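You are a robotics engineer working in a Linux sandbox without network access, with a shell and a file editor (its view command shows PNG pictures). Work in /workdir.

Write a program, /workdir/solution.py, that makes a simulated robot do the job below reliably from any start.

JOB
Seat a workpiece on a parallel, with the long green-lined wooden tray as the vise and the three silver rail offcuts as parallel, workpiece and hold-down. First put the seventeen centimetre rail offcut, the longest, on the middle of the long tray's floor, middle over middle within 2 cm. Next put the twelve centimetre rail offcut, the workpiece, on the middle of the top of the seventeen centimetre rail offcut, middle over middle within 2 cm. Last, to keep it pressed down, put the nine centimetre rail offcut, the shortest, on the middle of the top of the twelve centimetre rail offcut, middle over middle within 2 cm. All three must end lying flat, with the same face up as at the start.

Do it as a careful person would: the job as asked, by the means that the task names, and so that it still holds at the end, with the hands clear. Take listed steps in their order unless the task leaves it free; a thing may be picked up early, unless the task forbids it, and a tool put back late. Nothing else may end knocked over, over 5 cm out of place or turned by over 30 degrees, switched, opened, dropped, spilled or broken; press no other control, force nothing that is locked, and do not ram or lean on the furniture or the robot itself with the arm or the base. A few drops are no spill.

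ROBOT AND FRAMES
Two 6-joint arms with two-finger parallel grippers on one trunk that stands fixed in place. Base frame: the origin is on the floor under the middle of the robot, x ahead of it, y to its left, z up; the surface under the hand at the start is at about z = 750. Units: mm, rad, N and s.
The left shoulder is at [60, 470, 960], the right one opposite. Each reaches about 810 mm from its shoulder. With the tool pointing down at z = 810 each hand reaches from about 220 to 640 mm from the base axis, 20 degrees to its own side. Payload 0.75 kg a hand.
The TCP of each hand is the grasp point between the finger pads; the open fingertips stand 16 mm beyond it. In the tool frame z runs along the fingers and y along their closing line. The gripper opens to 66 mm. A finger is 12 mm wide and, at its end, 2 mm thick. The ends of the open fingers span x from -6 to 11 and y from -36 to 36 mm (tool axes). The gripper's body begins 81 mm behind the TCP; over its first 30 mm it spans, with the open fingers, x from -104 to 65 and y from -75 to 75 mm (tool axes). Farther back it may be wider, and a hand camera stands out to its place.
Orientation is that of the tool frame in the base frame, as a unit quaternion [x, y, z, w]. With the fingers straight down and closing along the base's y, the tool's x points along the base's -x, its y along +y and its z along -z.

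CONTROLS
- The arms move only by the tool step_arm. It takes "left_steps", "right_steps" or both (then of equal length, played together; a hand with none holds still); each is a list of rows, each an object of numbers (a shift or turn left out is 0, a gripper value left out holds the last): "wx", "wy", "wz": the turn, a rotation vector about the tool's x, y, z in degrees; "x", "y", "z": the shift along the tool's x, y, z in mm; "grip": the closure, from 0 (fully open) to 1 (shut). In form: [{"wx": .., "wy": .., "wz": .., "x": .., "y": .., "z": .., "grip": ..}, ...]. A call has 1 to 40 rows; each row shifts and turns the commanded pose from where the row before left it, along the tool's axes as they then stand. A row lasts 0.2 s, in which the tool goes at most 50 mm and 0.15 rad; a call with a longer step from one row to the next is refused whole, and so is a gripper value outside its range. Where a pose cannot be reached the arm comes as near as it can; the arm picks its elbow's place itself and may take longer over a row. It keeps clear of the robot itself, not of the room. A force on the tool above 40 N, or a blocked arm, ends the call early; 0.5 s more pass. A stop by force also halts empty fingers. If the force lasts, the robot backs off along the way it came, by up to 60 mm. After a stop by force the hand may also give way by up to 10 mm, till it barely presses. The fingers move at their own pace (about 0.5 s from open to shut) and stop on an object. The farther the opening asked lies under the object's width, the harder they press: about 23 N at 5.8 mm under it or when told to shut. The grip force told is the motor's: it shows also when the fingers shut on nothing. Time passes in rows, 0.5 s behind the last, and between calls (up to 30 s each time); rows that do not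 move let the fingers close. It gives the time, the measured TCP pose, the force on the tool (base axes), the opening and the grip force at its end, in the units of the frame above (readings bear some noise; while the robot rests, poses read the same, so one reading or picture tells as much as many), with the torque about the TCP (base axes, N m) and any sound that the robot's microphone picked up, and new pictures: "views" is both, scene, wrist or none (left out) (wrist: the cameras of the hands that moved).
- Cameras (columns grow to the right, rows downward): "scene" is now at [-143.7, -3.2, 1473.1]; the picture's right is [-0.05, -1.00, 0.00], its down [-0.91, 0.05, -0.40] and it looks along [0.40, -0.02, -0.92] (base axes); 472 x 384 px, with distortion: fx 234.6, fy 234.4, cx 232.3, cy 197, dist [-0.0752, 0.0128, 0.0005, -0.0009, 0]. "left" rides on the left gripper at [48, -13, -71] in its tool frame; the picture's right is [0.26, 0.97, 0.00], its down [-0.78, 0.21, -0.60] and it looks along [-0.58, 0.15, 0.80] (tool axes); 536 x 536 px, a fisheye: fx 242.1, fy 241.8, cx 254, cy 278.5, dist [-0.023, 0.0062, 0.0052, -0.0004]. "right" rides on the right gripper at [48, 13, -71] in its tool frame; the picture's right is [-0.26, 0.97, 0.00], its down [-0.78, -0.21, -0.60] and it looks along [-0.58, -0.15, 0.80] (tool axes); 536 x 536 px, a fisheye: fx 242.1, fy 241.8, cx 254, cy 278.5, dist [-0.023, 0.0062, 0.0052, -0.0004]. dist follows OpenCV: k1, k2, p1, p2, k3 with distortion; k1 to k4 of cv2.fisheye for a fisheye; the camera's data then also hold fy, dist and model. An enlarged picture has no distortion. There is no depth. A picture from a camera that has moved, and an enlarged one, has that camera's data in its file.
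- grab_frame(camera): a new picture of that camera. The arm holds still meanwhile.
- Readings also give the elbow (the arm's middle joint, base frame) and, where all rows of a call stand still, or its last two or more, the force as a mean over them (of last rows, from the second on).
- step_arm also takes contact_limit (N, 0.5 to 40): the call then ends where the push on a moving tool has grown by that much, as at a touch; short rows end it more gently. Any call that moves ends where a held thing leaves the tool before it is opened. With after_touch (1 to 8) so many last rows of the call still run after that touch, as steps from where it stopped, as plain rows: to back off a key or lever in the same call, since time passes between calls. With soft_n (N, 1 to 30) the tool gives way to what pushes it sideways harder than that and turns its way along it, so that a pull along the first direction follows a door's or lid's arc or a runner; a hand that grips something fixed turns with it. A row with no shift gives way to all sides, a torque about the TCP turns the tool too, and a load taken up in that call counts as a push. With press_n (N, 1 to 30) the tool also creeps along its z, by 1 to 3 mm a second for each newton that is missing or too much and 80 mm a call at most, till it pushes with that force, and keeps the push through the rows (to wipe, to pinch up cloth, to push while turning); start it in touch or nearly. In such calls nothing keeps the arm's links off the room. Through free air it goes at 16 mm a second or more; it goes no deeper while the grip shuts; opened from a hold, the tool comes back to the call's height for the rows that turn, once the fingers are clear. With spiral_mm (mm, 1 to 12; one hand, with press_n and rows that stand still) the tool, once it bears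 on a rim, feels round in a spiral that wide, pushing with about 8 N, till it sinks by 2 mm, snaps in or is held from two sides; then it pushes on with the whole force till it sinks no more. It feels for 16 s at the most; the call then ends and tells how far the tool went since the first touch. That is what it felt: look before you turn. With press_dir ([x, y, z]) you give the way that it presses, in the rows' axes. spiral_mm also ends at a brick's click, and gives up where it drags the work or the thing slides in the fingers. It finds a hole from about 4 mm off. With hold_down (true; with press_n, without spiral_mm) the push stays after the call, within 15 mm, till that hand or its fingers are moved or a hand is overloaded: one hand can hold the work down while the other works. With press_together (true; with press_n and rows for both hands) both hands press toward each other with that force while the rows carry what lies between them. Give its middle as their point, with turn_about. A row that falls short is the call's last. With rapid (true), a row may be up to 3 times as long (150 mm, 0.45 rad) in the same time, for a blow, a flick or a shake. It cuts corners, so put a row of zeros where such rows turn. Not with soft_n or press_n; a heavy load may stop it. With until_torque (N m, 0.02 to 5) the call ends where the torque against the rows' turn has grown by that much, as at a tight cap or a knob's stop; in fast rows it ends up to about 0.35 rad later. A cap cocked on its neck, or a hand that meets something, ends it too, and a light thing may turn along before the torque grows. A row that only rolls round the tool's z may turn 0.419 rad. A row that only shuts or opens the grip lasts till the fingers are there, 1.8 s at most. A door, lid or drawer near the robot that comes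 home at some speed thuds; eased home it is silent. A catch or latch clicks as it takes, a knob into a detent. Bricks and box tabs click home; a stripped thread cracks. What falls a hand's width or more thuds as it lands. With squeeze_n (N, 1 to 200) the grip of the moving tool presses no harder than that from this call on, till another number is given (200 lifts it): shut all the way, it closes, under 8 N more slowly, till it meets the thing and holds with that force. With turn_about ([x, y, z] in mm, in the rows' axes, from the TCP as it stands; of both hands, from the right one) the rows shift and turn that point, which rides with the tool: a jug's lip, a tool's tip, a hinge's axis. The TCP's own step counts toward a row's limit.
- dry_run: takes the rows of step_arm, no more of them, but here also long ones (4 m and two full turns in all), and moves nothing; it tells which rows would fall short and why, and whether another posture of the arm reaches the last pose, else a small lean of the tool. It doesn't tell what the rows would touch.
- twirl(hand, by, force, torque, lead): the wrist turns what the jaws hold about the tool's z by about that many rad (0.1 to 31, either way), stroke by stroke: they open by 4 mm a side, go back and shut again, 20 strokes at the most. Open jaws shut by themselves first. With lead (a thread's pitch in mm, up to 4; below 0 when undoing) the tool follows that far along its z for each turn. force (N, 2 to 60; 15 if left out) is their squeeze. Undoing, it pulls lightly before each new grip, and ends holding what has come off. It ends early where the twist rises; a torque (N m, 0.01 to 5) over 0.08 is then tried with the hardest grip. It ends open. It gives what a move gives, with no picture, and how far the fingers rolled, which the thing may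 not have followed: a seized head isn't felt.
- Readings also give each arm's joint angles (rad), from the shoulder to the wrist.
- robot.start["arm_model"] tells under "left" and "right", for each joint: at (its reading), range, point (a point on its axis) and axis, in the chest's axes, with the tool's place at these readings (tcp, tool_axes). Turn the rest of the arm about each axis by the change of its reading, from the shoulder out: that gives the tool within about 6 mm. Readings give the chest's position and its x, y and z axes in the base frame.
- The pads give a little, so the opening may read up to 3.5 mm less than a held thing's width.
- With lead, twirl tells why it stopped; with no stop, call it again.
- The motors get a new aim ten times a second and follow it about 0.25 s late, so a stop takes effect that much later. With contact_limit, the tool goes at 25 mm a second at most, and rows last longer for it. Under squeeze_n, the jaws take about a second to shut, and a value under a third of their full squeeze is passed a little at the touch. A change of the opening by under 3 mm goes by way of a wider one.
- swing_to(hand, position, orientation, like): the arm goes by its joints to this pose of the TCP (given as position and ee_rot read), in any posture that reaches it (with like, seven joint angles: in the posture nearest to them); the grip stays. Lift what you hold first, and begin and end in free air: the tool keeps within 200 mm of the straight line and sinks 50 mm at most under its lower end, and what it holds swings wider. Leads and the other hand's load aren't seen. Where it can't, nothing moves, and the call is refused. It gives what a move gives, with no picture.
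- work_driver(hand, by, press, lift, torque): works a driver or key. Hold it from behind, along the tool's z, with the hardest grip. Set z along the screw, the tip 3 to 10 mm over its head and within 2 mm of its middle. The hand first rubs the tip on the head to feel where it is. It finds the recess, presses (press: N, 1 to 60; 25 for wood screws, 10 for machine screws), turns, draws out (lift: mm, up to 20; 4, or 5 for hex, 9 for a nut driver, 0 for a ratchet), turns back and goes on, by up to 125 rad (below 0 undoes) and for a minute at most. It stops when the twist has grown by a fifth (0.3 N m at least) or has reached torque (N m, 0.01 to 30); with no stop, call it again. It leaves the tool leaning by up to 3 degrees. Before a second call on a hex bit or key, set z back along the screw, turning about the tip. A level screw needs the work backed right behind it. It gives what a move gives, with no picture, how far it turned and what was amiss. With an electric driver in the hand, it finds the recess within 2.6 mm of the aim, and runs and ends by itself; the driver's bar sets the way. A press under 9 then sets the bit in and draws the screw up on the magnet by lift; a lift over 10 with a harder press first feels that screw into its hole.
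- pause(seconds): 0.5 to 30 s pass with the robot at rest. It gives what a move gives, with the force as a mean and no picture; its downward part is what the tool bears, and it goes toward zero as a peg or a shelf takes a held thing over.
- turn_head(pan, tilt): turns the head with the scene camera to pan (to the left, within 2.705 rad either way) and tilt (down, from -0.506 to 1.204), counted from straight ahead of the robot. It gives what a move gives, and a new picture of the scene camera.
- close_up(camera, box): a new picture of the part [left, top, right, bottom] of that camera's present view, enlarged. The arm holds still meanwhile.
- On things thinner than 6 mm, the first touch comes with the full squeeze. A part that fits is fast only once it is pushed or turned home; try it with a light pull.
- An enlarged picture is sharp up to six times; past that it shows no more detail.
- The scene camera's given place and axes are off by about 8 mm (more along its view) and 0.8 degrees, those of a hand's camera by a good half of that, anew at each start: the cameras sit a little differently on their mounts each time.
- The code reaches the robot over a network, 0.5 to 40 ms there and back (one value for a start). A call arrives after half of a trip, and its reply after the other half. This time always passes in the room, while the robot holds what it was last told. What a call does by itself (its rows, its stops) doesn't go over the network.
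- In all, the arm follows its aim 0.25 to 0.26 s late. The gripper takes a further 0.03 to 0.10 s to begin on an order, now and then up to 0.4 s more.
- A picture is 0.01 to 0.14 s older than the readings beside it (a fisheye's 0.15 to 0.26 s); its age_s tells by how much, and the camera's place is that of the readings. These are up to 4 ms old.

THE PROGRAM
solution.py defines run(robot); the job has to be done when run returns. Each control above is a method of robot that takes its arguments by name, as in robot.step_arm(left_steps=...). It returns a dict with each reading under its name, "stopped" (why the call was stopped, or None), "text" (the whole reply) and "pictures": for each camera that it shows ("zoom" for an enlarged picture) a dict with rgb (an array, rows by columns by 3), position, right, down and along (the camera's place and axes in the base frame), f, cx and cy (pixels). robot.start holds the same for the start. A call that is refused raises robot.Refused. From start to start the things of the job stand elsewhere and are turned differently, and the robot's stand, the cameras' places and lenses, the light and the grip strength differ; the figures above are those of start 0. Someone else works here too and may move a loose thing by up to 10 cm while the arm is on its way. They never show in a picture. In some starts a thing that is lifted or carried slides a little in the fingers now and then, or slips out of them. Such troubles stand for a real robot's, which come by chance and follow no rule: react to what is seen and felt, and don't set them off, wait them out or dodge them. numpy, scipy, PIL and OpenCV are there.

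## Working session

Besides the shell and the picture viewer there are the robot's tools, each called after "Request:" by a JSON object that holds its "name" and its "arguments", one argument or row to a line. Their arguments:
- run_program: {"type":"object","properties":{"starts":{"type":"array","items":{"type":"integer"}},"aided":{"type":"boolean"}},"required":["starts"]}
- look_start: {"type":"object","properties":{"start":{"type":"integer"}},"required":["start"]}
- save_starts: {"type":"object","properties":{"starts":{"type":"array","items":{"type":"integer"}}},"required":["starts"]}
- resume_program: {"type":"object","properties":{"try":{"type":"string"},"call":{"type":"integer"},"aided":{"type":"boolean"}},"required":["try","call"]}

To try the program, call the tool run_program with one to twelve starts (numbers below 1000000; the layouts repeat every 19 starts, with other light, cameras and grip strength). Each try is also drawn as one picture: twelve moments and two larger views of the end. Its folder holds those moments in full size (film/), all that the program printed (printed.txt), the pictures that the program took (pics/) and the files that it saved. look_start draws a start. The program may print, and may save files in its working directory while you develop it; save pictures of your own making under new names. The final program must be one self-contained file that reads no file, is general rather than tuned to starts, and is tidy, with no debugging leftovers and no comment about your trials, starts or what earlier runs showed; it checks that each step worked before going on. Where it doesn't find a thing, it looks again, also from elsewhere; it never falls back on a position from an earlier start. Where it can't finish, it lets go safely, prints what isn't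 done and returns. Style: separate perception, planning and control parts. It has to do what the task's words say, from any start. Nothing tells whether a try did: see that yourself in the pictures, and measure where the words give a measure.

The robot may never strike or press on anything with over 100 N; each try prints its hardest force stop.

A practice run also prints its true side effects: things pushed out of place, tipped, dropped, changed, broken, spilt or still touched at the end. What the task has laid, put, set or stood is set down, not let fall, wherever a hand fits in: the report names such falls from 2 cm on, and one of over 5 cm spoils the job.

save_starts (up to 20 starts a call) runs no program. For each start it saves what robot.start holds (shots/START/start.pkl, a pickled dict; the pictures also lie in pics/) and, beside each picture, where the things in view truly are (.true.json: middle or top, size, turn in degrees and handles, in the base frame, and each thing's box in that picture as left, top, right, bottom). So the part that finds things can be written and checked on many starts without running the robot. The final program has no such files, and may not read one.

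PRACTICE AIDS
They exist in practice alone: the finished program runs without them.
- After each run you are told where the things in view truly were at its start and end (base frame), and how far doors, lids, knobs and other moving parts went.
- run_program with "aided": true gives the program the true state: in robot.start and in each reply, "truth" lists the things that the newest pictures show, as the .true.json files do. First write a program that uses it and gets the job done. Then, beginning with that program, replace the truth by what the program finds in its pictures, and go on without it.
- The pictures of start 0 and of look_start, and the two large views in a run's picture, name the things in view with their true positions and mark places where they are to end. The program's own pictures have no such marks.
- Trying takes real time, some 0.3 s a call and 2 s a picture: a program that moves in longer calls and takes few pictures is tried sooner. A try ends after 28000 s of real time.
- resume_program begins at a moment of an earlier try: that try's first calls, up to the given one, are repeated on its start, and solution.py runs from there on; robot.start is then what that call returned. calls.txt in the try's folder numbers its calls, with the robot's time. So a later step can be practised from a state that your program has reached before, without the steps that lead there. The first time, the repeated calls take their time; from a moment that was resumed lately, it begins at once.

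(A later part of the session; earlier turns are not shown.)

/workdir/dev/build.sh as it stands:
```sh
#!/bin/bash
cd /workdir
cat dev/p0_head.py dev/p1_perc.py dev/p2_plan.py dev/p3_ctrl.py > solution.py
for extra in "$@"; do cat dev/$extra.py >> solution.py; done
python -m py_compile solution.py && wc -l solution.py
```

```bash
cd /workdir; cat dev/p1_perc.py
```

```text
# --------------------------------------------------------------------------- perception

# Outline of a fingertip as the hand camera sees it: tool x, distance behind the pad, tool z.
FINGER_OUTLINE = np.array([(-5.6, 0, -8.0), (-1.3, 0, 16.0), (8.0, 0, 16.0),
                           (8.0, 2.8, 16.0), (13.3, 11.8, -8.0)])
FISHEYE_RADIUS = 262                # px; a hand camera's picture is dark beyond
FAINTEST_EDGE = 0.05                # step in log brightness that still counts as an edge
FAINTEST_LINING = 0.09              # step to the tray's green; a wall's shade stays below it
BARE_SLOPE = 0.025                  # log brightness per mm; grain and gloss stay below it


@dataclass
class Play:
    """How a rail may lie off the pose at which it is expected, and what proves it there."""
    offsets: np.ndarray             # the shifts and turns that are tried
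    slack: tuple                    # how far beyond them it may be off: along, up, and in pitch
    ends: int                       # how many of its ends must show
    least_merit: float


LYING = Play(grid(np.linspace(-20, 20, 15), np.linspace(-9, 9, 15), np.linspace(-9, 9, 7),
                  [0], [0], np.linspace(-3, 3, 3) * DEG), (20, 8, 6 * DEG), 1, 0.78)
GRIPPED = Play(grid([0], np.linspace(-3, 3, 7), np.linspace(-10, 4, 8),
                    [0], np.linspace(-15, 15, 11) * DEG, [0]), (0.5, 8, 6 * DEG), 0, 0.7)
STACKED = Play(grid(np.linspace(-12, 12, 13), np.linspace(-7, 7, 15), [0],
                    [0], [0], np.linspace(-6, 6, 7) * DEG), (20, 1, 0.3 * DEG), 1, 0.75)


def sample(image, pixels):
    """The image's values at these pixels, which may come in any shape."""
    flat = pixels.reshape(-1, 2).astype(np.float32)
    padded = np.resize(flat, (-(-len(flat) // 1024), 1024, 2))
    values = cv2.remap(image, padded, None, cv2.INTER_LINEAR, borderMode=cv2.BORDER_REPLICATE)
    layers = image.shape[2:]
    return values.reshape(-1, *layers)[:len(flat)].reshape(pixels.shape[:-1] + layers)


class View:
    """A picture with its lens and its camera's pose."""

    def __init__(self, picture):
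        axes = np.column_stack([picture["right"], picture["down"], picture["along"]])
        self.pose = make_pose(picture["position"], Rotation.from_matrix(axes).as_rotvec())
        self.focal = np.array([picture["f"], picture.get("fy", picture["f"])])
        self.centre = np.array([picture["cx"], picture["cy"]])
        self.fisheye = picture.get("model") == "fisheye"
        self.dist = np.array(picture.get("dist", np.zeros(5)), float)
        colours = cv2.GaussianBlur(np.asarray(picture["rgb"], np.float32), (0, 0), 0.9)
        self.red, self.green, self.blue = cv2.split(np.log(colours + 12))
        self.light = np.log(colours.min(axis=2) + 12)      # silver outshines any colour here
        self.colour = np.ptp([self.red, self.green, self.blue], axis=0)
        self.outline = np.dstack([self.light, -0.5 * self.light, -self.colour])   # on any ground
        self.clear = np.zeros_like(self.light)      # 1 where nothing hides the table
        self.clear[2:-2, 2:-2] = 1
        if self.fisheye:
            rows, columns = np.indices(self.light.shape)
            outside = np.hypot(columns - self.centre[0], rows - self.centre[1]) > FISHEYE_RADIUS
            self.clear[outside] = 0

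    def project(self, points):
        """The pixels of points in the base frame."""
        local = (np.asarray(points, float) - self.pose[:3, 3]) @ self.pose[:3, :3]
        if self.fisheye:
            radius = np.hypot(local[..., 0], local[..., 1]) + 1e-9
            angle = np.arctan2(radius, local[..., 2])
            flat = local[..., :2] * (angle * self._stretch(angle) / radius)[..., None]
        else:
            flat = local[..., :2] / np.maximum(local[..., 2:], 1.0)
            square = (flat ** 2).sum(axis=-1, keepdims=True)
            flat = flat * (1 + self.dist[0] * square + self.dist[1] * square ** 2)
        return flat * self.focal + self.centre

    def _stretch(self, angle):
        return np.polyval([*self.dist[3::-1], 1], np.minimum(angle, 1.3) ** 2)

    def sees(self, pixels):
        return sample(self.clear, pixels) > 0.99

    def hide(self, corners):
        """Marks the convex body with these corners as standing in the way of the view."""
        share = np.linspace(0, 1, 8)[:, None, None, None]
        pixels = self.project(share * corners[:, None] + (1 - share) * corners[None])
        hull = cv2.convexHull(pixels.reshape(-1, 2).astype(np.int32))
        cv2.fillConvexPoly(self.clear, hull, 0)
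        cv2.polylines(self.clear, [hull], True, 0, 5)

    def plan_pixels(self, frame, xs, ys):
        """The pixels of a grid in the frame's xy plane, with x down the rows."""
        x, y = np.meshgrid(xs, ys, indexing="ij")
        return self.project(carry(frame, np.stack([x, y, np.zeros_like(x)], axis=-1)))


@dataclass
class Edges:
    """Points on a thing's straight edges, in its own frame."""
    points: np.ndarray
    along: np.ndarray
    rising: np.ndarray              # across the edge, toward its side of higher values
    group: np.ndarray

    @staticmethod
    def of(lines, spacing):
        """Samples lines given as (start, end, rising, group)."""
        rows = []
        for start, end, rising, group in lines:
            start, end = np.array(start, float), np.array(end, float)
            length = np.linalg.norm(end - start)
            count = max(4, int(length / spacing))
            rows += [(start + (end - start) * (i + 0.5) / count, (end - start) / length,
                      rising, group) for i in range(count)]
        return Edges(*map(np.array, zip(*rows)))

    def in_view(self, view, pose):
        """Each point's pixel, its edge's normal in the picture, and pixels per mm across it."""
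        pixels = view.project(carry(pose, self.points))
        tangent = view.project(carry(pose, self.points + self.along)) - pixels
        normal = tangent[:, ::-1] * (1, -1) / np.linalg.norm(tangent, axis=1, keepdims=True)
        scale = ((view.project(carry(pose, self.points + self.rising)) - pixels) * normal).sum(1)
        return pixels, normal * np.sign(scale)[:, None], np.abs(scale)


@dataclass
class Fit:
    pose: np.ndarray
    support: dict                   # per group of edges, the share of points borne out
    shown: dict                     # per group of edges, the share of points in view


def rail_edges(length, spacing=4.0):
    """The borders of the two bright bands on top of a rail."""
    end = length / 2
    lines = []
    for side in (-1, 1):
        for y, rising, group in ((HALF, -1, "side"), (SLOT, 1, "slot")):
            lines.append(((2 - end, side * y, HALF), (end - 2, side * y, HALF),
                          (0, side * rising, 0), group))
        for x, group in ((-end, "back"), (end, "front")):
            lines.append(((x, side * (SLOT + 1), HALF), (x, side * (HALF - 1), HALF),
                          (-np.sign(x), 0, 0), group))
    return Edges.of(lines, spacing)


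def tray_edges(eye):
    """The border of the green as seen from eye (tray frame): a wall's foot, or the rim's top."""
    lines = []
    for axis, side in product((0, 1), (-1, 1)):
        outward, along = np.eye(3)[axis] * side, np.eye(3)[1 - axis]
        middle = outward * FLOOR_HALF[axis]
        if eye @ outward > FLOOR_HALF[axis]:
            middle[2] = RIM - 1
        reach = along * (FLOOR_HALF[1 - axis] - 8)
        lines.append((middle - reach, middle + reach, -outward, ("end", "side")[axis]))
    return Edges.of(lines, 3.0)


def finger_outline(width, side):
    x, behind, z = FINGER_OUTLINE.T
    return np.column_stack([x, side * (width / 2 + behind), z])


def finger_edges(width):
    lines = []
    for side in (-1, 1):
        heel, far, near, outer, back = finger_outline(width, side)
        lines += [(heel, far, (-1, 0, 0), side), (far, near, (0, -side, 0), side),
                  (outer, back, (1, 0, 0), side)]
    return Edges.of(lines, 1.2)


def hide_fingers(view, tool, width):
    for side in (-1, 1):
        heel, far, near, outer, back = finger_outline(width, side)
        roots = [far + 3 * (heel - far), outer + 3 * (back - outer) + (8, 0, 0)]
        view.hide(carry(tool, [far, near, outer, *roots]))


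def hide_rail(view, rail, length):
    view.hide(carry(rail, grid((-length / 2, length / 2), (-HALF, HALF), (-HALF, HALF))))


def nearest_edges(image, pixels, normal, reach):
    """How far along its normal (px) each pixel's edge lies, and how strong it is there."""
    steps = np.arange(-reach.max() - 1.5, reach.max() + 1.6, 0.5)
    line = pixels[:, None] + normal[:, None] * steps[:, None]
    beside = (normal[:, ::-1] * (1.2, -1.2))[:, None]
    profile = sum(sample(image, line + k * beside) for k in (-1, 0, 1)) / 3
    rise, steps = np.atleast_3d(profile[:, 4:] - profile[:, :-4]).max(axis=2), steps[2:-2]
    weight = np.clip(1 - 0.5 * (steps / reach[:, None]) ** 2, 0, 1)
    weight[np.abs(steps) > reach[:, None]] = 0
    peak = (rise[:, 1:-1] >= rise[:, :-2]) & (rise[:, 1:-1] > rise[:, 2:])
    merit = (np.sqrt(np.maximum(rise, 0)) * weight)[:, 1:-1] * peak
    rows, best = np.arange(len(pixels)), merit.argmax(axis=1)
    before, at, after = (rise[rows, best + k] for k in range(3))
    fraction = np.clip(0.5 * (after - before) / np.maximum(2 * at - before - after, 1e-6), -1, 1)
    return steps[best + 1] + 0.5 * fraction, np.where(merit[rows, best] > 0, at, 0)


def fit_edges(view, image, edges, guess, spread, reaches, faintest=FAINTEST_EDGE):
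    """Moves a model from its guessed pose onto the edges of the image.

    spread tells how far the guess may be off along and about the model's own axes, reaches
    how far (mm) from the model edges are sought in each round.
    """
    spread, state, pose = np.array(spread, float), np.zeros(6), guess

    def pose_at(values):
        return guess @ make_pose(*np.split(values * spread, 2))

    def misfit(values):
        off = ((view.project(carry(pose_at(values), edges.points[used])) - aim) * across).sum(1)
        return np.concatenate([off * np.sqrt(weight), values * 1.5])

    for reach in reaches:
        pixels, normal, scale = edges.in_view(view, pose)
        span = np.clip(reach * scale, 2.0, 30.0)
        offset, strength = nearest_edges(image, pixels, normal, span)
        used = view.sees(pixels) & (strength > faintest)
        if used.sum() < 12:
            break
        aim, across = (pixels + normal * offset[:, None])[used], normal[used]
        weight = np.ones(used.sum())
        for _ in range(3):
            state = least_squares(misfit, state, method="lm", max_nfev=30).x
            off = misfit(state)[:-6] / np.sqrt(weight)
            weight = 1 / (1 + (off / (0.3 * span[used])) ** 2) ** 2
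        pose = pose_at(state)
    pixels, normal, scale = edges.in_view(view, pose)
    offset, strength = nearest_edges(image, pixels, normal, np.clip(1.5 * scale, 2.5, 30.0))
    shown = view.sees(pixels)
    good = shown & (strength > faintest) & (np.abs(offset) < np.maximum(1.2, 0.8 * scale))
    groups = {name: edges.group == name for name in set(edges.group.tolist())}
    support = {name: good[of].sum() / max(shown[of].sum(), 1) for name, of in groups.items()}
    return Fit(pose, support, {name: shown[of].mean() for name, of in groups.items()})


def best_match(view, image, edges, guess, offsets):
    """The guess, shifted and turned by that offset which best puts the model on edges."""
    poses = np.array([guess @ make_pose(offset[:3], offset[3:]) for offset in offsets])
    smooth = cv2.GaussianBlur(image, (0, 0), 1.5)
    sizes = {name: (edges.group == name).sum() for name in set(edges.group.tolist())}
    weight = np.array([sizes[name] ** -0.5 for name in edges.group.tolist()])
    normal = edges.in_view(view, guess)[1]
    pixels = view.project(np.einsum("kij,nj->kni", poses[:, :3, :3], edges.points)
                          + poses[:, None, :3, 3])
    rise = sample(smooth, pixels + 2 * normal) - sample(smooth, pixels - 2 * normal)
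    merit = np.tanh(np.atleast_3d(rise).max(axis=2) / 0.2) * view.sees(pixels)
    return poses[(merit @ weight).argmax()]


def see_fingers(view, tool, width):
    """The tool's pose that puts the fingertips where the picture shows them, or None."""
    edges = finger_edges(width)
    offsets = grid(range(-12, 13), range(-10, 11), range(-10, 13, 2), [0], [0], [0])
    guess = best_match(view, view.green, edges, tool, offsets)
    fit = fit_edges(view, view.green, edges, guess, (4, 4, 4, *[0.3 * DEG] * 3), (2, 1.5, 1))
    return fit.pose if min(fit.support.values()) > 0.6 else None


def guess_tray(view, middle, reach):
    """The level pose for which most green-to-wood borders around middle vote."""
    step = 2.0
    ticks = np.arange(-reach, reach + step, step)
    pixels = view.plan_pixels(make_pose((*middle, FLOOR_Z)), ticks, ticks)
    greenness = np.minimum(view.green - view.red, view.green - view.blue)
    green = cv2.GaussianBlur((sample(greenness, pixels) > 0.17).astype(np.float32), (0, 0), 1.5)
    wood = (sample(view.red - view.blue, pixels) > 0.2) & view.sees(pixels)
    slope = np.stack(np.gradient(green), axis=-1)
    border = (np.abs(green - 0.5) < 0.2) & (cv2.dilate(wood.astype(np.uint8), np.ones((5, 5))) > 0)
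    points = ticks[np.argwhere(border)]
    inward = slope[border] / (np.linalg.norm(slope[border], axis=1, keepdims=True) + 1e-9)
    best, best_votes = None, 60
    for heading in np.arange(0, np.pi, 1.5 * DEG):
        axes = level_pose((0, 0, 0), heading)[:2, :2]
        local, facing = points @ axes, inward @ axes
        place, votes, among = np.zeros(2), 0, np.ones(len(points), bool)
        for axis in (1, 0):
            voters = among & (np.abs(facing[:, axis]) > 0.96)
            asked = local[voters, axis] + np.sign(facing[voters, axis]) * FLOOR_HALF[axis]
            tally = np.histogram(asked, np.append(ticks, ticks[-1] + step) - step / 2)[0]
            tally = gaussian_filter1d(tally.astype(float), 2.5) * 2.5 * np.sqrt(2 * np.pi)
            place[axis], votes = ticks[tally.argmax()], votes + tally.max()
            among = np.abs(local[:, axis] - place[axis]) < FLOOR_HALF[axis]
        if votes > best_votes:
            best, best_votes = level_pose((*(middle + axes @ place), FLOOR_Z), heading), votes
    return best


def fit_tray(view, guess, slack, reaches, needs_end=True):
    """The tray's pose near the guess, or None. slack: how far height and tilt may be off.

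    The stack may hide much of one side; the ends then make up for it.
    """
    edges = tray_edges(carry(inverse(guess), view.pose[:3, 3]))
    spread = 30 if needs_end else 0.5, 30, slack[0], slack[1], slack[1], 10 * DEG
    fit = fit_edges(view, view.green - view.red, edges, guess, spread, reaches, FAINTEST_LINING)
    ends = fit.support["end"] * fit.shown["end"]
    sides = fit.shown["side"] > 0.15 and fit.support["side"] > 0.65 - ends / 5
    return fit.pose if sides and (ends > 0.06 or not needs_end and fit.shown["end"] < 0.15) else None


def find_tray(view, middle, reach, slack):
    guess = guess_tray(view, np.array(middle, float), reach)
    return None if guess is None else fit_tray(view, guess, slack, (15, 10, 6, 3, 2))


def stripe_evidence(plan):
    """Per cell of a plan (1 mm cells), how much the row around it looks like a rail's top."""
    rise = np.tanh(gaussian_filter1d(plan, 1.0, axis=1, order=1) / 0.05)
    up, down = maximum_filter1d(rise, 3, axis=1), maximum_filter1d(-rise, 3, axis=1)
    outer = np.minimum(np.roll(up, 12, axis=1), np.roll(down, -12, axis=1))
    slot = np.minimum(np.roll(down, 3, axis=1), np.roll(up, -3, axis=1))
    return 0.55 * outer + 0.45 * slot


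def stripe_candidates(view, middle, z, reach, most=8):
    """Level poses, in the plane at height z, of places that look like part of a rail's top."""
    ticks = np.arange(-reach, reach + 1.0)
    pixels = view.plan_pixels(make_pose((*middle, z)), ticks, ticks)
    grey = (view.sees(pixels) & (sample(view.colour, pixels) < 0.4)).astype(np.float32)
    plan = np.dstack([sample(view.light, pixels), cv2.blur(grey, (15, 15))])
    size, found = int(2.83 * reach) | 1, []
    for heading in np.arange(0, np.pi, 4 * DEG):
        axes = level_pose((0, 0, 0), heading)[:2, :2]
        back = np.column_stack([axes[::-1, ::-1], reach - axes[::-1].sum(axis=1) * (size // 2)])
        turned = cv2.warpAffine(plan, back, (size, size),
                                flags=cv2.INTER_LINEAR | cv2.WARP_INVERSE_MAP)
        merit = stripe_evidence(cv2.blur(turned[..., 0], (1, 9))) * (turned[..., 1] > 0.8)
        merit = cv2.blur(merit, (1, 70))
        for cell in np.argwhere((merit > 0.5) & (merit == cv2.dilate(merit, np.ones((41, 9))))):
            place = middle + axes @ (cell - size // 2)
            found.append((merit[tuple(cell)], level_pose((*place, z), heading)))
    kept = []
    for _, pose in sorted(found, key=lambda entry: -entry[0]):
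        offsets = (np.abs(carry(inverse(other), pose[:3, 3])) for other in kept)
        if len(kept) < most and not any(x < 45 and y < 6 for x, y, _ in offsets):
            kept.append(pose)
    return kept


def sloped(view, stripe, slope):
    """The pose that climbs by this angle and that the view shows on the same line as the stripe."""
    along, across = stripe[:3, 0] + (0, 0, np.tan(slope)), stripe[:3, 1]
    normal = np.cross(stripe[:3, 0], stripe[:3, 3] - view.pose[:3, 3])
    x, y, z = along - across * (along @ normal) / (across @ normal)
    pitch = make_pose(turn=(0, -np.arctan2(z, np.hypot(x, y)), 0))
    return level_pose(stripe[:3, 3], np.arctan2(y, x)) @ pitch


def slide_to_ends(view, stripe, length, scales):
    """The pose of a rail of this length on a stripe; it may look smaller or larger by scales."""
    best, best_merit = None, -np.inf
    xs, ys = np.arange(-220, 221.0), np.arange(-18, 19.0)
    bands = (np.abs(ys) > SLOT + 1) & (np.abs(ys) < HALF - 1)
    for turn in np.arange(-4, 4.1, 1.0) * DEG:
        frame = stripe @ level_pose((0, 0, 0), turn)
        plan = sample(view.light, view.plan_pixels(frame, xs, ys))
        total = np.cumsum(stripe_evidence(cv2.blur(plan, (1, 3)))[:, len(ys) // 2])
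        rise = np.tanh(gaussian_filter1d(plan[:, bands].mean(axis=1), 1.2, order=1) / 0.08)
        for span in sorted({round(length * scale) for scale in scales}):
            first = np.arange(len(xs) // 2 - span, len(xs) // 2)
            last = first + span
            beyond = total[first - 3] - total[first - 18] + total[last + 18] - total[last + 3]
            ends = np.maximum(rise, -rise / 2)[first] + np.maximum(-rise, rise / 2)[last]
            merit = 2 * (total[last] - total[first]) / span - beyond / 30 + ends / 2
            if merit.max() > best_merit:
                best_merit, best = merit.max(), frame.copy()
                top = carry(frame, (xs[first[merit.argmax()]] + span / 2, 0, 0))
                eye = view.pose[:3, 3]
                best[:3, 3] = eye + (top - eye) * length / span - HALF * frame[:3, 2]
    return best


def fit_rail(view, image, guess, length, slack, reaches):
    """Fits a rail near the guess. slack: how far it may be off along, up, and in pitch."""
    along, up, pitch = slack
    return fit_edges(view, image, rail_edges(length), guess,
                     (along, 20, up, 0.1 * DEG, pitch, 10 * DEG), reaches)


def rail_merit(fit, ends):
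    """From 0 to 1, how well the picture bears out a rail and so many of its ends."""
    tips = sorted((fit.support[end] * (fit.shown[end] > 0.4) for end in ("back", "front")),
                  reverse=True)[:ends]
    if fit.shown["side"] < 0.2 or min([fit.support["side"], *tips]) < 0.5:
        return 0.0
    lines = 0.6 * fit.support["side"] + 0.4 * fit.support["slot"]
    return 0.75 * lines + 0.25 * np.mean(tips) if tips else lines


def find_rails(view, middle, reach, tops, lengths, slopes=(0,)):
    """The poses, by length, of the rails around middle whose top lies near one of tops."""
    scales = np.arange(0.88, 1.13, 0.04) if view.fisheye else np.arange(0.96, 1.09, 0.03)
    slack = 20, 8, (6 if view.fisheye else 0.5) * DEG
    candidates = []
    for top in tops:
        stripes = stripe_candidates(view, np.array(middle), top, reach)
        for stripe, length, slope in product(stripes, lengths, slopes):
            guess = slide_to_ends(view, sloped(view, stripe, slope), length, scales)
            fit = fit_rail(view, view.outline, guess, length, slack, (4, 3, 2, 1.5))
            candidates.append((rail_merit(fit, ends=2), length, fit.pose))
    found = {}
    for merit, length, pose in sorted(candidates, key=lambda entry: -entry[0]):
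        if merit > (0.88 if tilt_of(pose) < 10 * DEG else 0.92) and pose[2, 3] > TABLE_Z - 25:
            found.setdefault(length, pose)
    return found


def track_rail(view, guess, length, play):
    """The pose of a rail that is within this play of the guess, or None.

    A fit may be drawn to the edge of a rail beneath, so the guess itself competes too.
    """
    image = view.light if play is STACKED else view.outline
    match = best_match(view, image, rail_edges(length), guess, play.offsets)
    fits = [fit_rail(view, image, start, length, play.slack, reaches)
            for start, reaches in ((guess, (3, 2, 1.5)), (match, (3, 2, 1.5)), (guess, ()))]
    best = max(fits, key=lambda fit: 10 * rail_merit(fit, play.ends) + rail_merit(fit, play.ends + 1))
    return best.pose if rail_merit(best, play.ends) > play.least_merit else None


def find_stacked(view, seat, length):
    """The pose of a rail on this seat, or None.

    From above, the rail below looks much the same; but a fit that may sink goes down to it.
    """
    rail = track_rail(view, seat, length, STACKED)
    if rail is None:
        return None
    free = fit_rail(view, view.light, rail, length, (20, 15, 0.3 * DEG), (4, 3, 2, 1.5))
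    return rail if abs(free.pose[2, 3] - seat[2, 3]) < HALF else None


def is_missing(view, rail, length):
    """Whether the view shows that a rail, of which little may be in sight, is not there."""
    fit = fit_edges(view, view.light, rail_edges(length, 1.0), rail,
                    (3, 3, 0.3, 0.1 * DEG, 0.1 * DEG, 0.1 * DEG), (4, 3, 2))
    return fit.shown["side"] * length > 4 and fit.support["side"] + fit.support["slot"] < 1


def is_bare(view, frame, half_length, half_width):
    """Whether no edge of anything crosses this rectangle of the frame's xy plane."""
    pixels = view.plan_pixels(frame, np.arange(-half_length, half_length + 1.0),
                              np.arange(-half_width, half_width + 1.0))
    plans = (cv2.GaussianBlur(sample(channel, pixels), (0, 0), 2)
             for channel in (view.red, view.green, view.blue))
    steepest = max(np.hypot(*np.gradient(plan)).max() for plan in plans)
    return view.sees(pixels).all() and steepest < BARE_SLOPE
```

```bash
cd /workdir; cat dev/drop.py; cat dev/harness.py; dev/build.sh harness drop
```

```text
# ---- dev test: opens the fingers on the way, once for each rail, to try the recovery
_co = Job.carry_over; _dropped = set()
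def _carry(job, plan, place):
    arm, n = plan.arm, job.length
    if n in _dropped or not plan.to_seat: return _co(job, plan, place)
    _dropped.add(n)
    rng = np.random.default_rng(int(abs(sum(job.robot.start["left_position"])) * 10) + n)
    way = arm.way[2:]
    if n == 170:
        inside = [(TRAY_HALF - np.abs(carry(inverse(job.tray), p[:3, 3])[:2])).min() for p in way]
        d = rng.uniform(-30, 40); i = int(np.argmin(np.abs(np.array(inside) - d)))
    else:
        way = way + [plan.aloft(p) for p in straight_path(way[-1], at_height(plan.goal, way[-1][2, 3]), 10, 1)]
        d = rng.uniform(35, 140); i = int(np.argmin([abs(distance(p, plan.goal) - d) + 3 * abs(carry(inverse(plan.goal), p[:3, 3])[1]) for p in way]))
    arm.bring(way[i], STEADY, 6, way[:i])
    at = inverse(job.tray) @ arm.rail
    arm.jaws(40); arm._play(STILL); arm.withdraw(SAFE_Z); arm.jaws(0); arm.look()
    _p(f"DROP {n} d {d:.0f} at", _f(at), _tr(_NM[n])); _S["plans"].append(f"DROP{n}@{d:.0f}:tilt{_T[_NM[n]].get('tilt', 0)}")
    raise Trouble("test drop")
Job.carry_over = _carry


# ---- dev harness (not part of the final program)
import pickle, time, traceback, sys
np.set_printoptions(precision=1, suppress=True, linewidth=200)
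_LOG = []; _T = {}; _TXT = open("trace.txt", "w")
def _p(*a): print(*a, file=_TXT, flush=True)
class _Spy:
    def __init__(self, robot):
        self._r = robot; self.start = robot.start; self.Refused = robot.Refused; self.n = 0; self.t = 0
    def __getattr__(self, name):
        def call(**k):
            r = getattr(self._r, name)(**k); self.n += 1; self.t = r.get("t", self.t)
            for t in r.get("truth", []):
                if "centre" in t: _T[t["name"].split()[0]] = t
            for sd in ("left", "right"):
                if sd + "_wrist_force" in r: _S[sd] = float(np.linalg.norm(r[sd + "_wrist_force"]))
                _S["grip" + sd] = r.get(sd + "_finger_force")
            if r.get("stopped"): _p("   STOPPED", name, r["stopped"][:70], r["left_position"], r["right_position"])
            if name == "dry_run": _p("   dry", r["text"][:110].replace("\n", " "))
            return r
        return call
_NM = {170: "seventeen", 120: "twelve", 90: "nine"}
def _f(P): return "None" if P is None else f"{P[:3,3]} h{np.degrees(heading_of(P)):.1f} p{np.degrees(np.arcsin(P[2,0])):.1f}"
def _tr(n):
    t = _T.get(n); return f"true {t['centre']} {t.get('yaw')}" + (f" TILT{t['tilt']}" if t.get("tilt") else "") if t else ""
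def _wrap(owner, name, after):
    f = owner[name] if isinstance(owner, dict) else getattr(owner, name)
    def g(*a, **k):
        r = f(*a, **k); after(r, *a, **k); return r
    if isinstance(owner, dict): owner[name] = g
    else: setattr(owner, name, g)
_G = globals(); _S = {}
_vi = View.__init__
def _vinit(self, picture):
    _vi(self, picture); self.picture = picture; self.no = len(_LOG); _LOG.append(dict(picture=picture, uses=[]))
View.__init__ = _vinit
def _use(view, kind, **k): _LOG[view.no]["uses"].append(dict(kind=kind, pose=view.pose.copy(), clear=np.packbits(view.clear > 0), truth=dict(_T), **k))
_wrap(_G, "fit_edges", lambda r, *a, **k: _S.update(fit=r, fits=_S.get("fits", [])[-2:] + [r]))
def _sup():
    f = _S["fit"]; return " ".join(f"{k[0:2]}{f.support[k]:.2f}/{f.shown[k]:.1f}" for k in ("side", "slot", "front", "back"))
def _a_track(r, view, guess, length, play):
    _S["fit"] = next((f for f in _S["fits"][-3:] if f.pose is r), _S["fits"][-2])
    _use(view, "track", guess=guess, length=length, held=play is GRIPPED, result=r, fit=_S["fit"].pose)
    _p(f"  #{view.no} track{'H' if play is GRIPPED else 'L' if play is LYING else 'S'} {length}", _f(r), "d", None if r is None else (inverse(guess) @ r)[:3, 3], _sup(), _tr(_NM[length]))
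_wrap(_G, "track_rail", _a_track)
def _a_find(r, view, middle, reach, tops, lengths, slopes):
    _use(view, "find", middle=middle, reach=reach, tops=tops, lengths=lengths, result=r)
    _p(f"  #{view.no} find", lengths, "; ".join(f"{l} {_f(p)} {_tr(_NM[l])}" for l, p in r.items()))
_wrap(_G, "find_rails", _a_find)
def _a_tray(r, view, guess, *a, **k):
    _use(view, "tray", guess=guess, result=r)
    _S["ts"] = " ".join(f"{n[0:2]}{_S['fit'].support[n]:.2f}/{_S['fit'].shown[n]:.2f}" for n in ("side", "end"))
    if r is None or not view.fisheye: _p(f"  #{view.no} tray", _f(r), _S["ts"], _tr("capture"))
_wrap(_G, "fit_tray", _a_tray)
_wrap(Arm, "true_up", lambda r, arm, view, tray: _p(f"  #{view.no} tray", _f(r), "tilt", np.degrees(turn_between(np.eye(4), arm.tilt))[:2], f"rise {arm.rise:.1f}", _S["ts"], _tr("capture")))
def _a_miss(r, view, rail, length):
    _use(view, "track", guess=rail, length=length, held=False, result=None if r else rail, fit=_S["fit"].pose, stub=True)
    _p(f"  #{view.no} stub {length} missing {r}", "d", (inverse(rail) @ _S["fit"].pose)[:3, 3], _sup(), f"len {_S['fit'].shown['side'] * length:.0f}")
_wrap(_G, "is_missing", _a_miss)
_wrap(_G, "see_fingers", lambda r, view, tool, w: _p(f"  #{view.no} fingers", None if r is None else (inverse(tool) @ r)[:3, 3]))
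def _a_follow(r, arm, path, free=True):
    _p(f"   c{arm.robot.n} t{arm.robot.t:.0f} {arm.side[0]} at", arm.hand[:3, 3], "err", arm.reading[:3, 3] - arm.chain.pose(path[-1])[:3, 3], "dq", np.round((arm.joints - path[-1]) * 1000).astype(int), "fr", np.round(arm.friction.values[1:3].ravel() * 1000).astype(int), f"w{arm.width} el{arm.joints[2]:.2f} F{_S[arm.side]:.0f}", "" if free else "feel")
_wrap(Arm, "_follow", _a_follow)
_FR = []
_ff = Arm._follow
def _follow2(arm, path, free=True):
    b, a0 = arm.joints.copy(), arm.aim.copy(); _, way = arm.friction.aims(b, arm.aim, path); _ff(arm, path, free)
    _FR.append(dict(side=arm.side, before=b, aim0=a0, path=np.array(path), way=way, aim=arm.aim.copy(), q=arm.joints.copy(), free=free, held=arm.held is not None, n=arm.robot.n))
Arm._follow = _follow2
_wrap(Arm, "jaws", lambda r, arm, w: _p(f"   c{arm.robot.n} {arm.side[0]} jaws {w} -> {arm.width} N{_S.get('grip' + arm.side)} at", arm.hand[:3, 3]))
_wrap(Arm, "relax", lambda r, arm: _p(f"   c{arm.robot.n} {arm.side[0]} relax at", arm.hand[:3, 3]))
_wrap(Job, "see_held", lambda r, job, arm: _p("     held", _f(arm.held @ DOWN)))
def _a_plan(r, job, aside):
    p = r[0] if isinstance(r, tuple) else r
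    s = f"PLAN {job.length} {p.arm.side} pitch {np.degrees(p.pitch):.0f} lean {np.degrees(p.lean):.0f} {_f(p.start)} -> {_f(p.goal)}"
    _p(s); _S.setdefault("plans", []).append(f"{job.length}{p.arm.side[0]}{np.degrees(p.pitch):.0f}" + (f"L{np.degrees(p.lean):.0f}" if p.lean else "" if p.to_seat else "relay"))
_wrap(Job, "choose_plan", _a_plan)
for _n in ("advance", "leave"):
    def _mk(f):
        def g(job):
            try: return f(job)
            except (Trouble, job.robot.Refused): raise
            except Exception: _print("CRASH", traceback.format_exc()[-600:]); _p(traceback.format_exc()); raise
        return g
    setattr(Job, _n, _mk(getattr(Job, _n)))
_print = print
def print(*a, **k):
    if "file" not in k: _print("PRINT", *a, file=_TXT, flush=True)
    _print(*a, **k)
_run = run
def run(robot):
    spy = _Spy(robot); t0 = time.time()
    try: _run(spy)
    except Exception: _print(traceback.format_exc()[-1500:]); _p(traceback.format_exc())
    _print(" ".join(_S.get("plans", [])), *(f"TILT {n} {t['tilt']}" for n, t in _T.items() if n in _NM.values() and t.get("tilt", 0) > 3), f"calls {spy.n} pics {len(_LOG)} t {spy.t:.0f} real {time.time()-t0:.0f}")
    pickle.dump(_LOG, open("log.pkl", "wb")); pickle.dump(_FR, open("fr.pkl", "wb"))
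1565 solution.py
```

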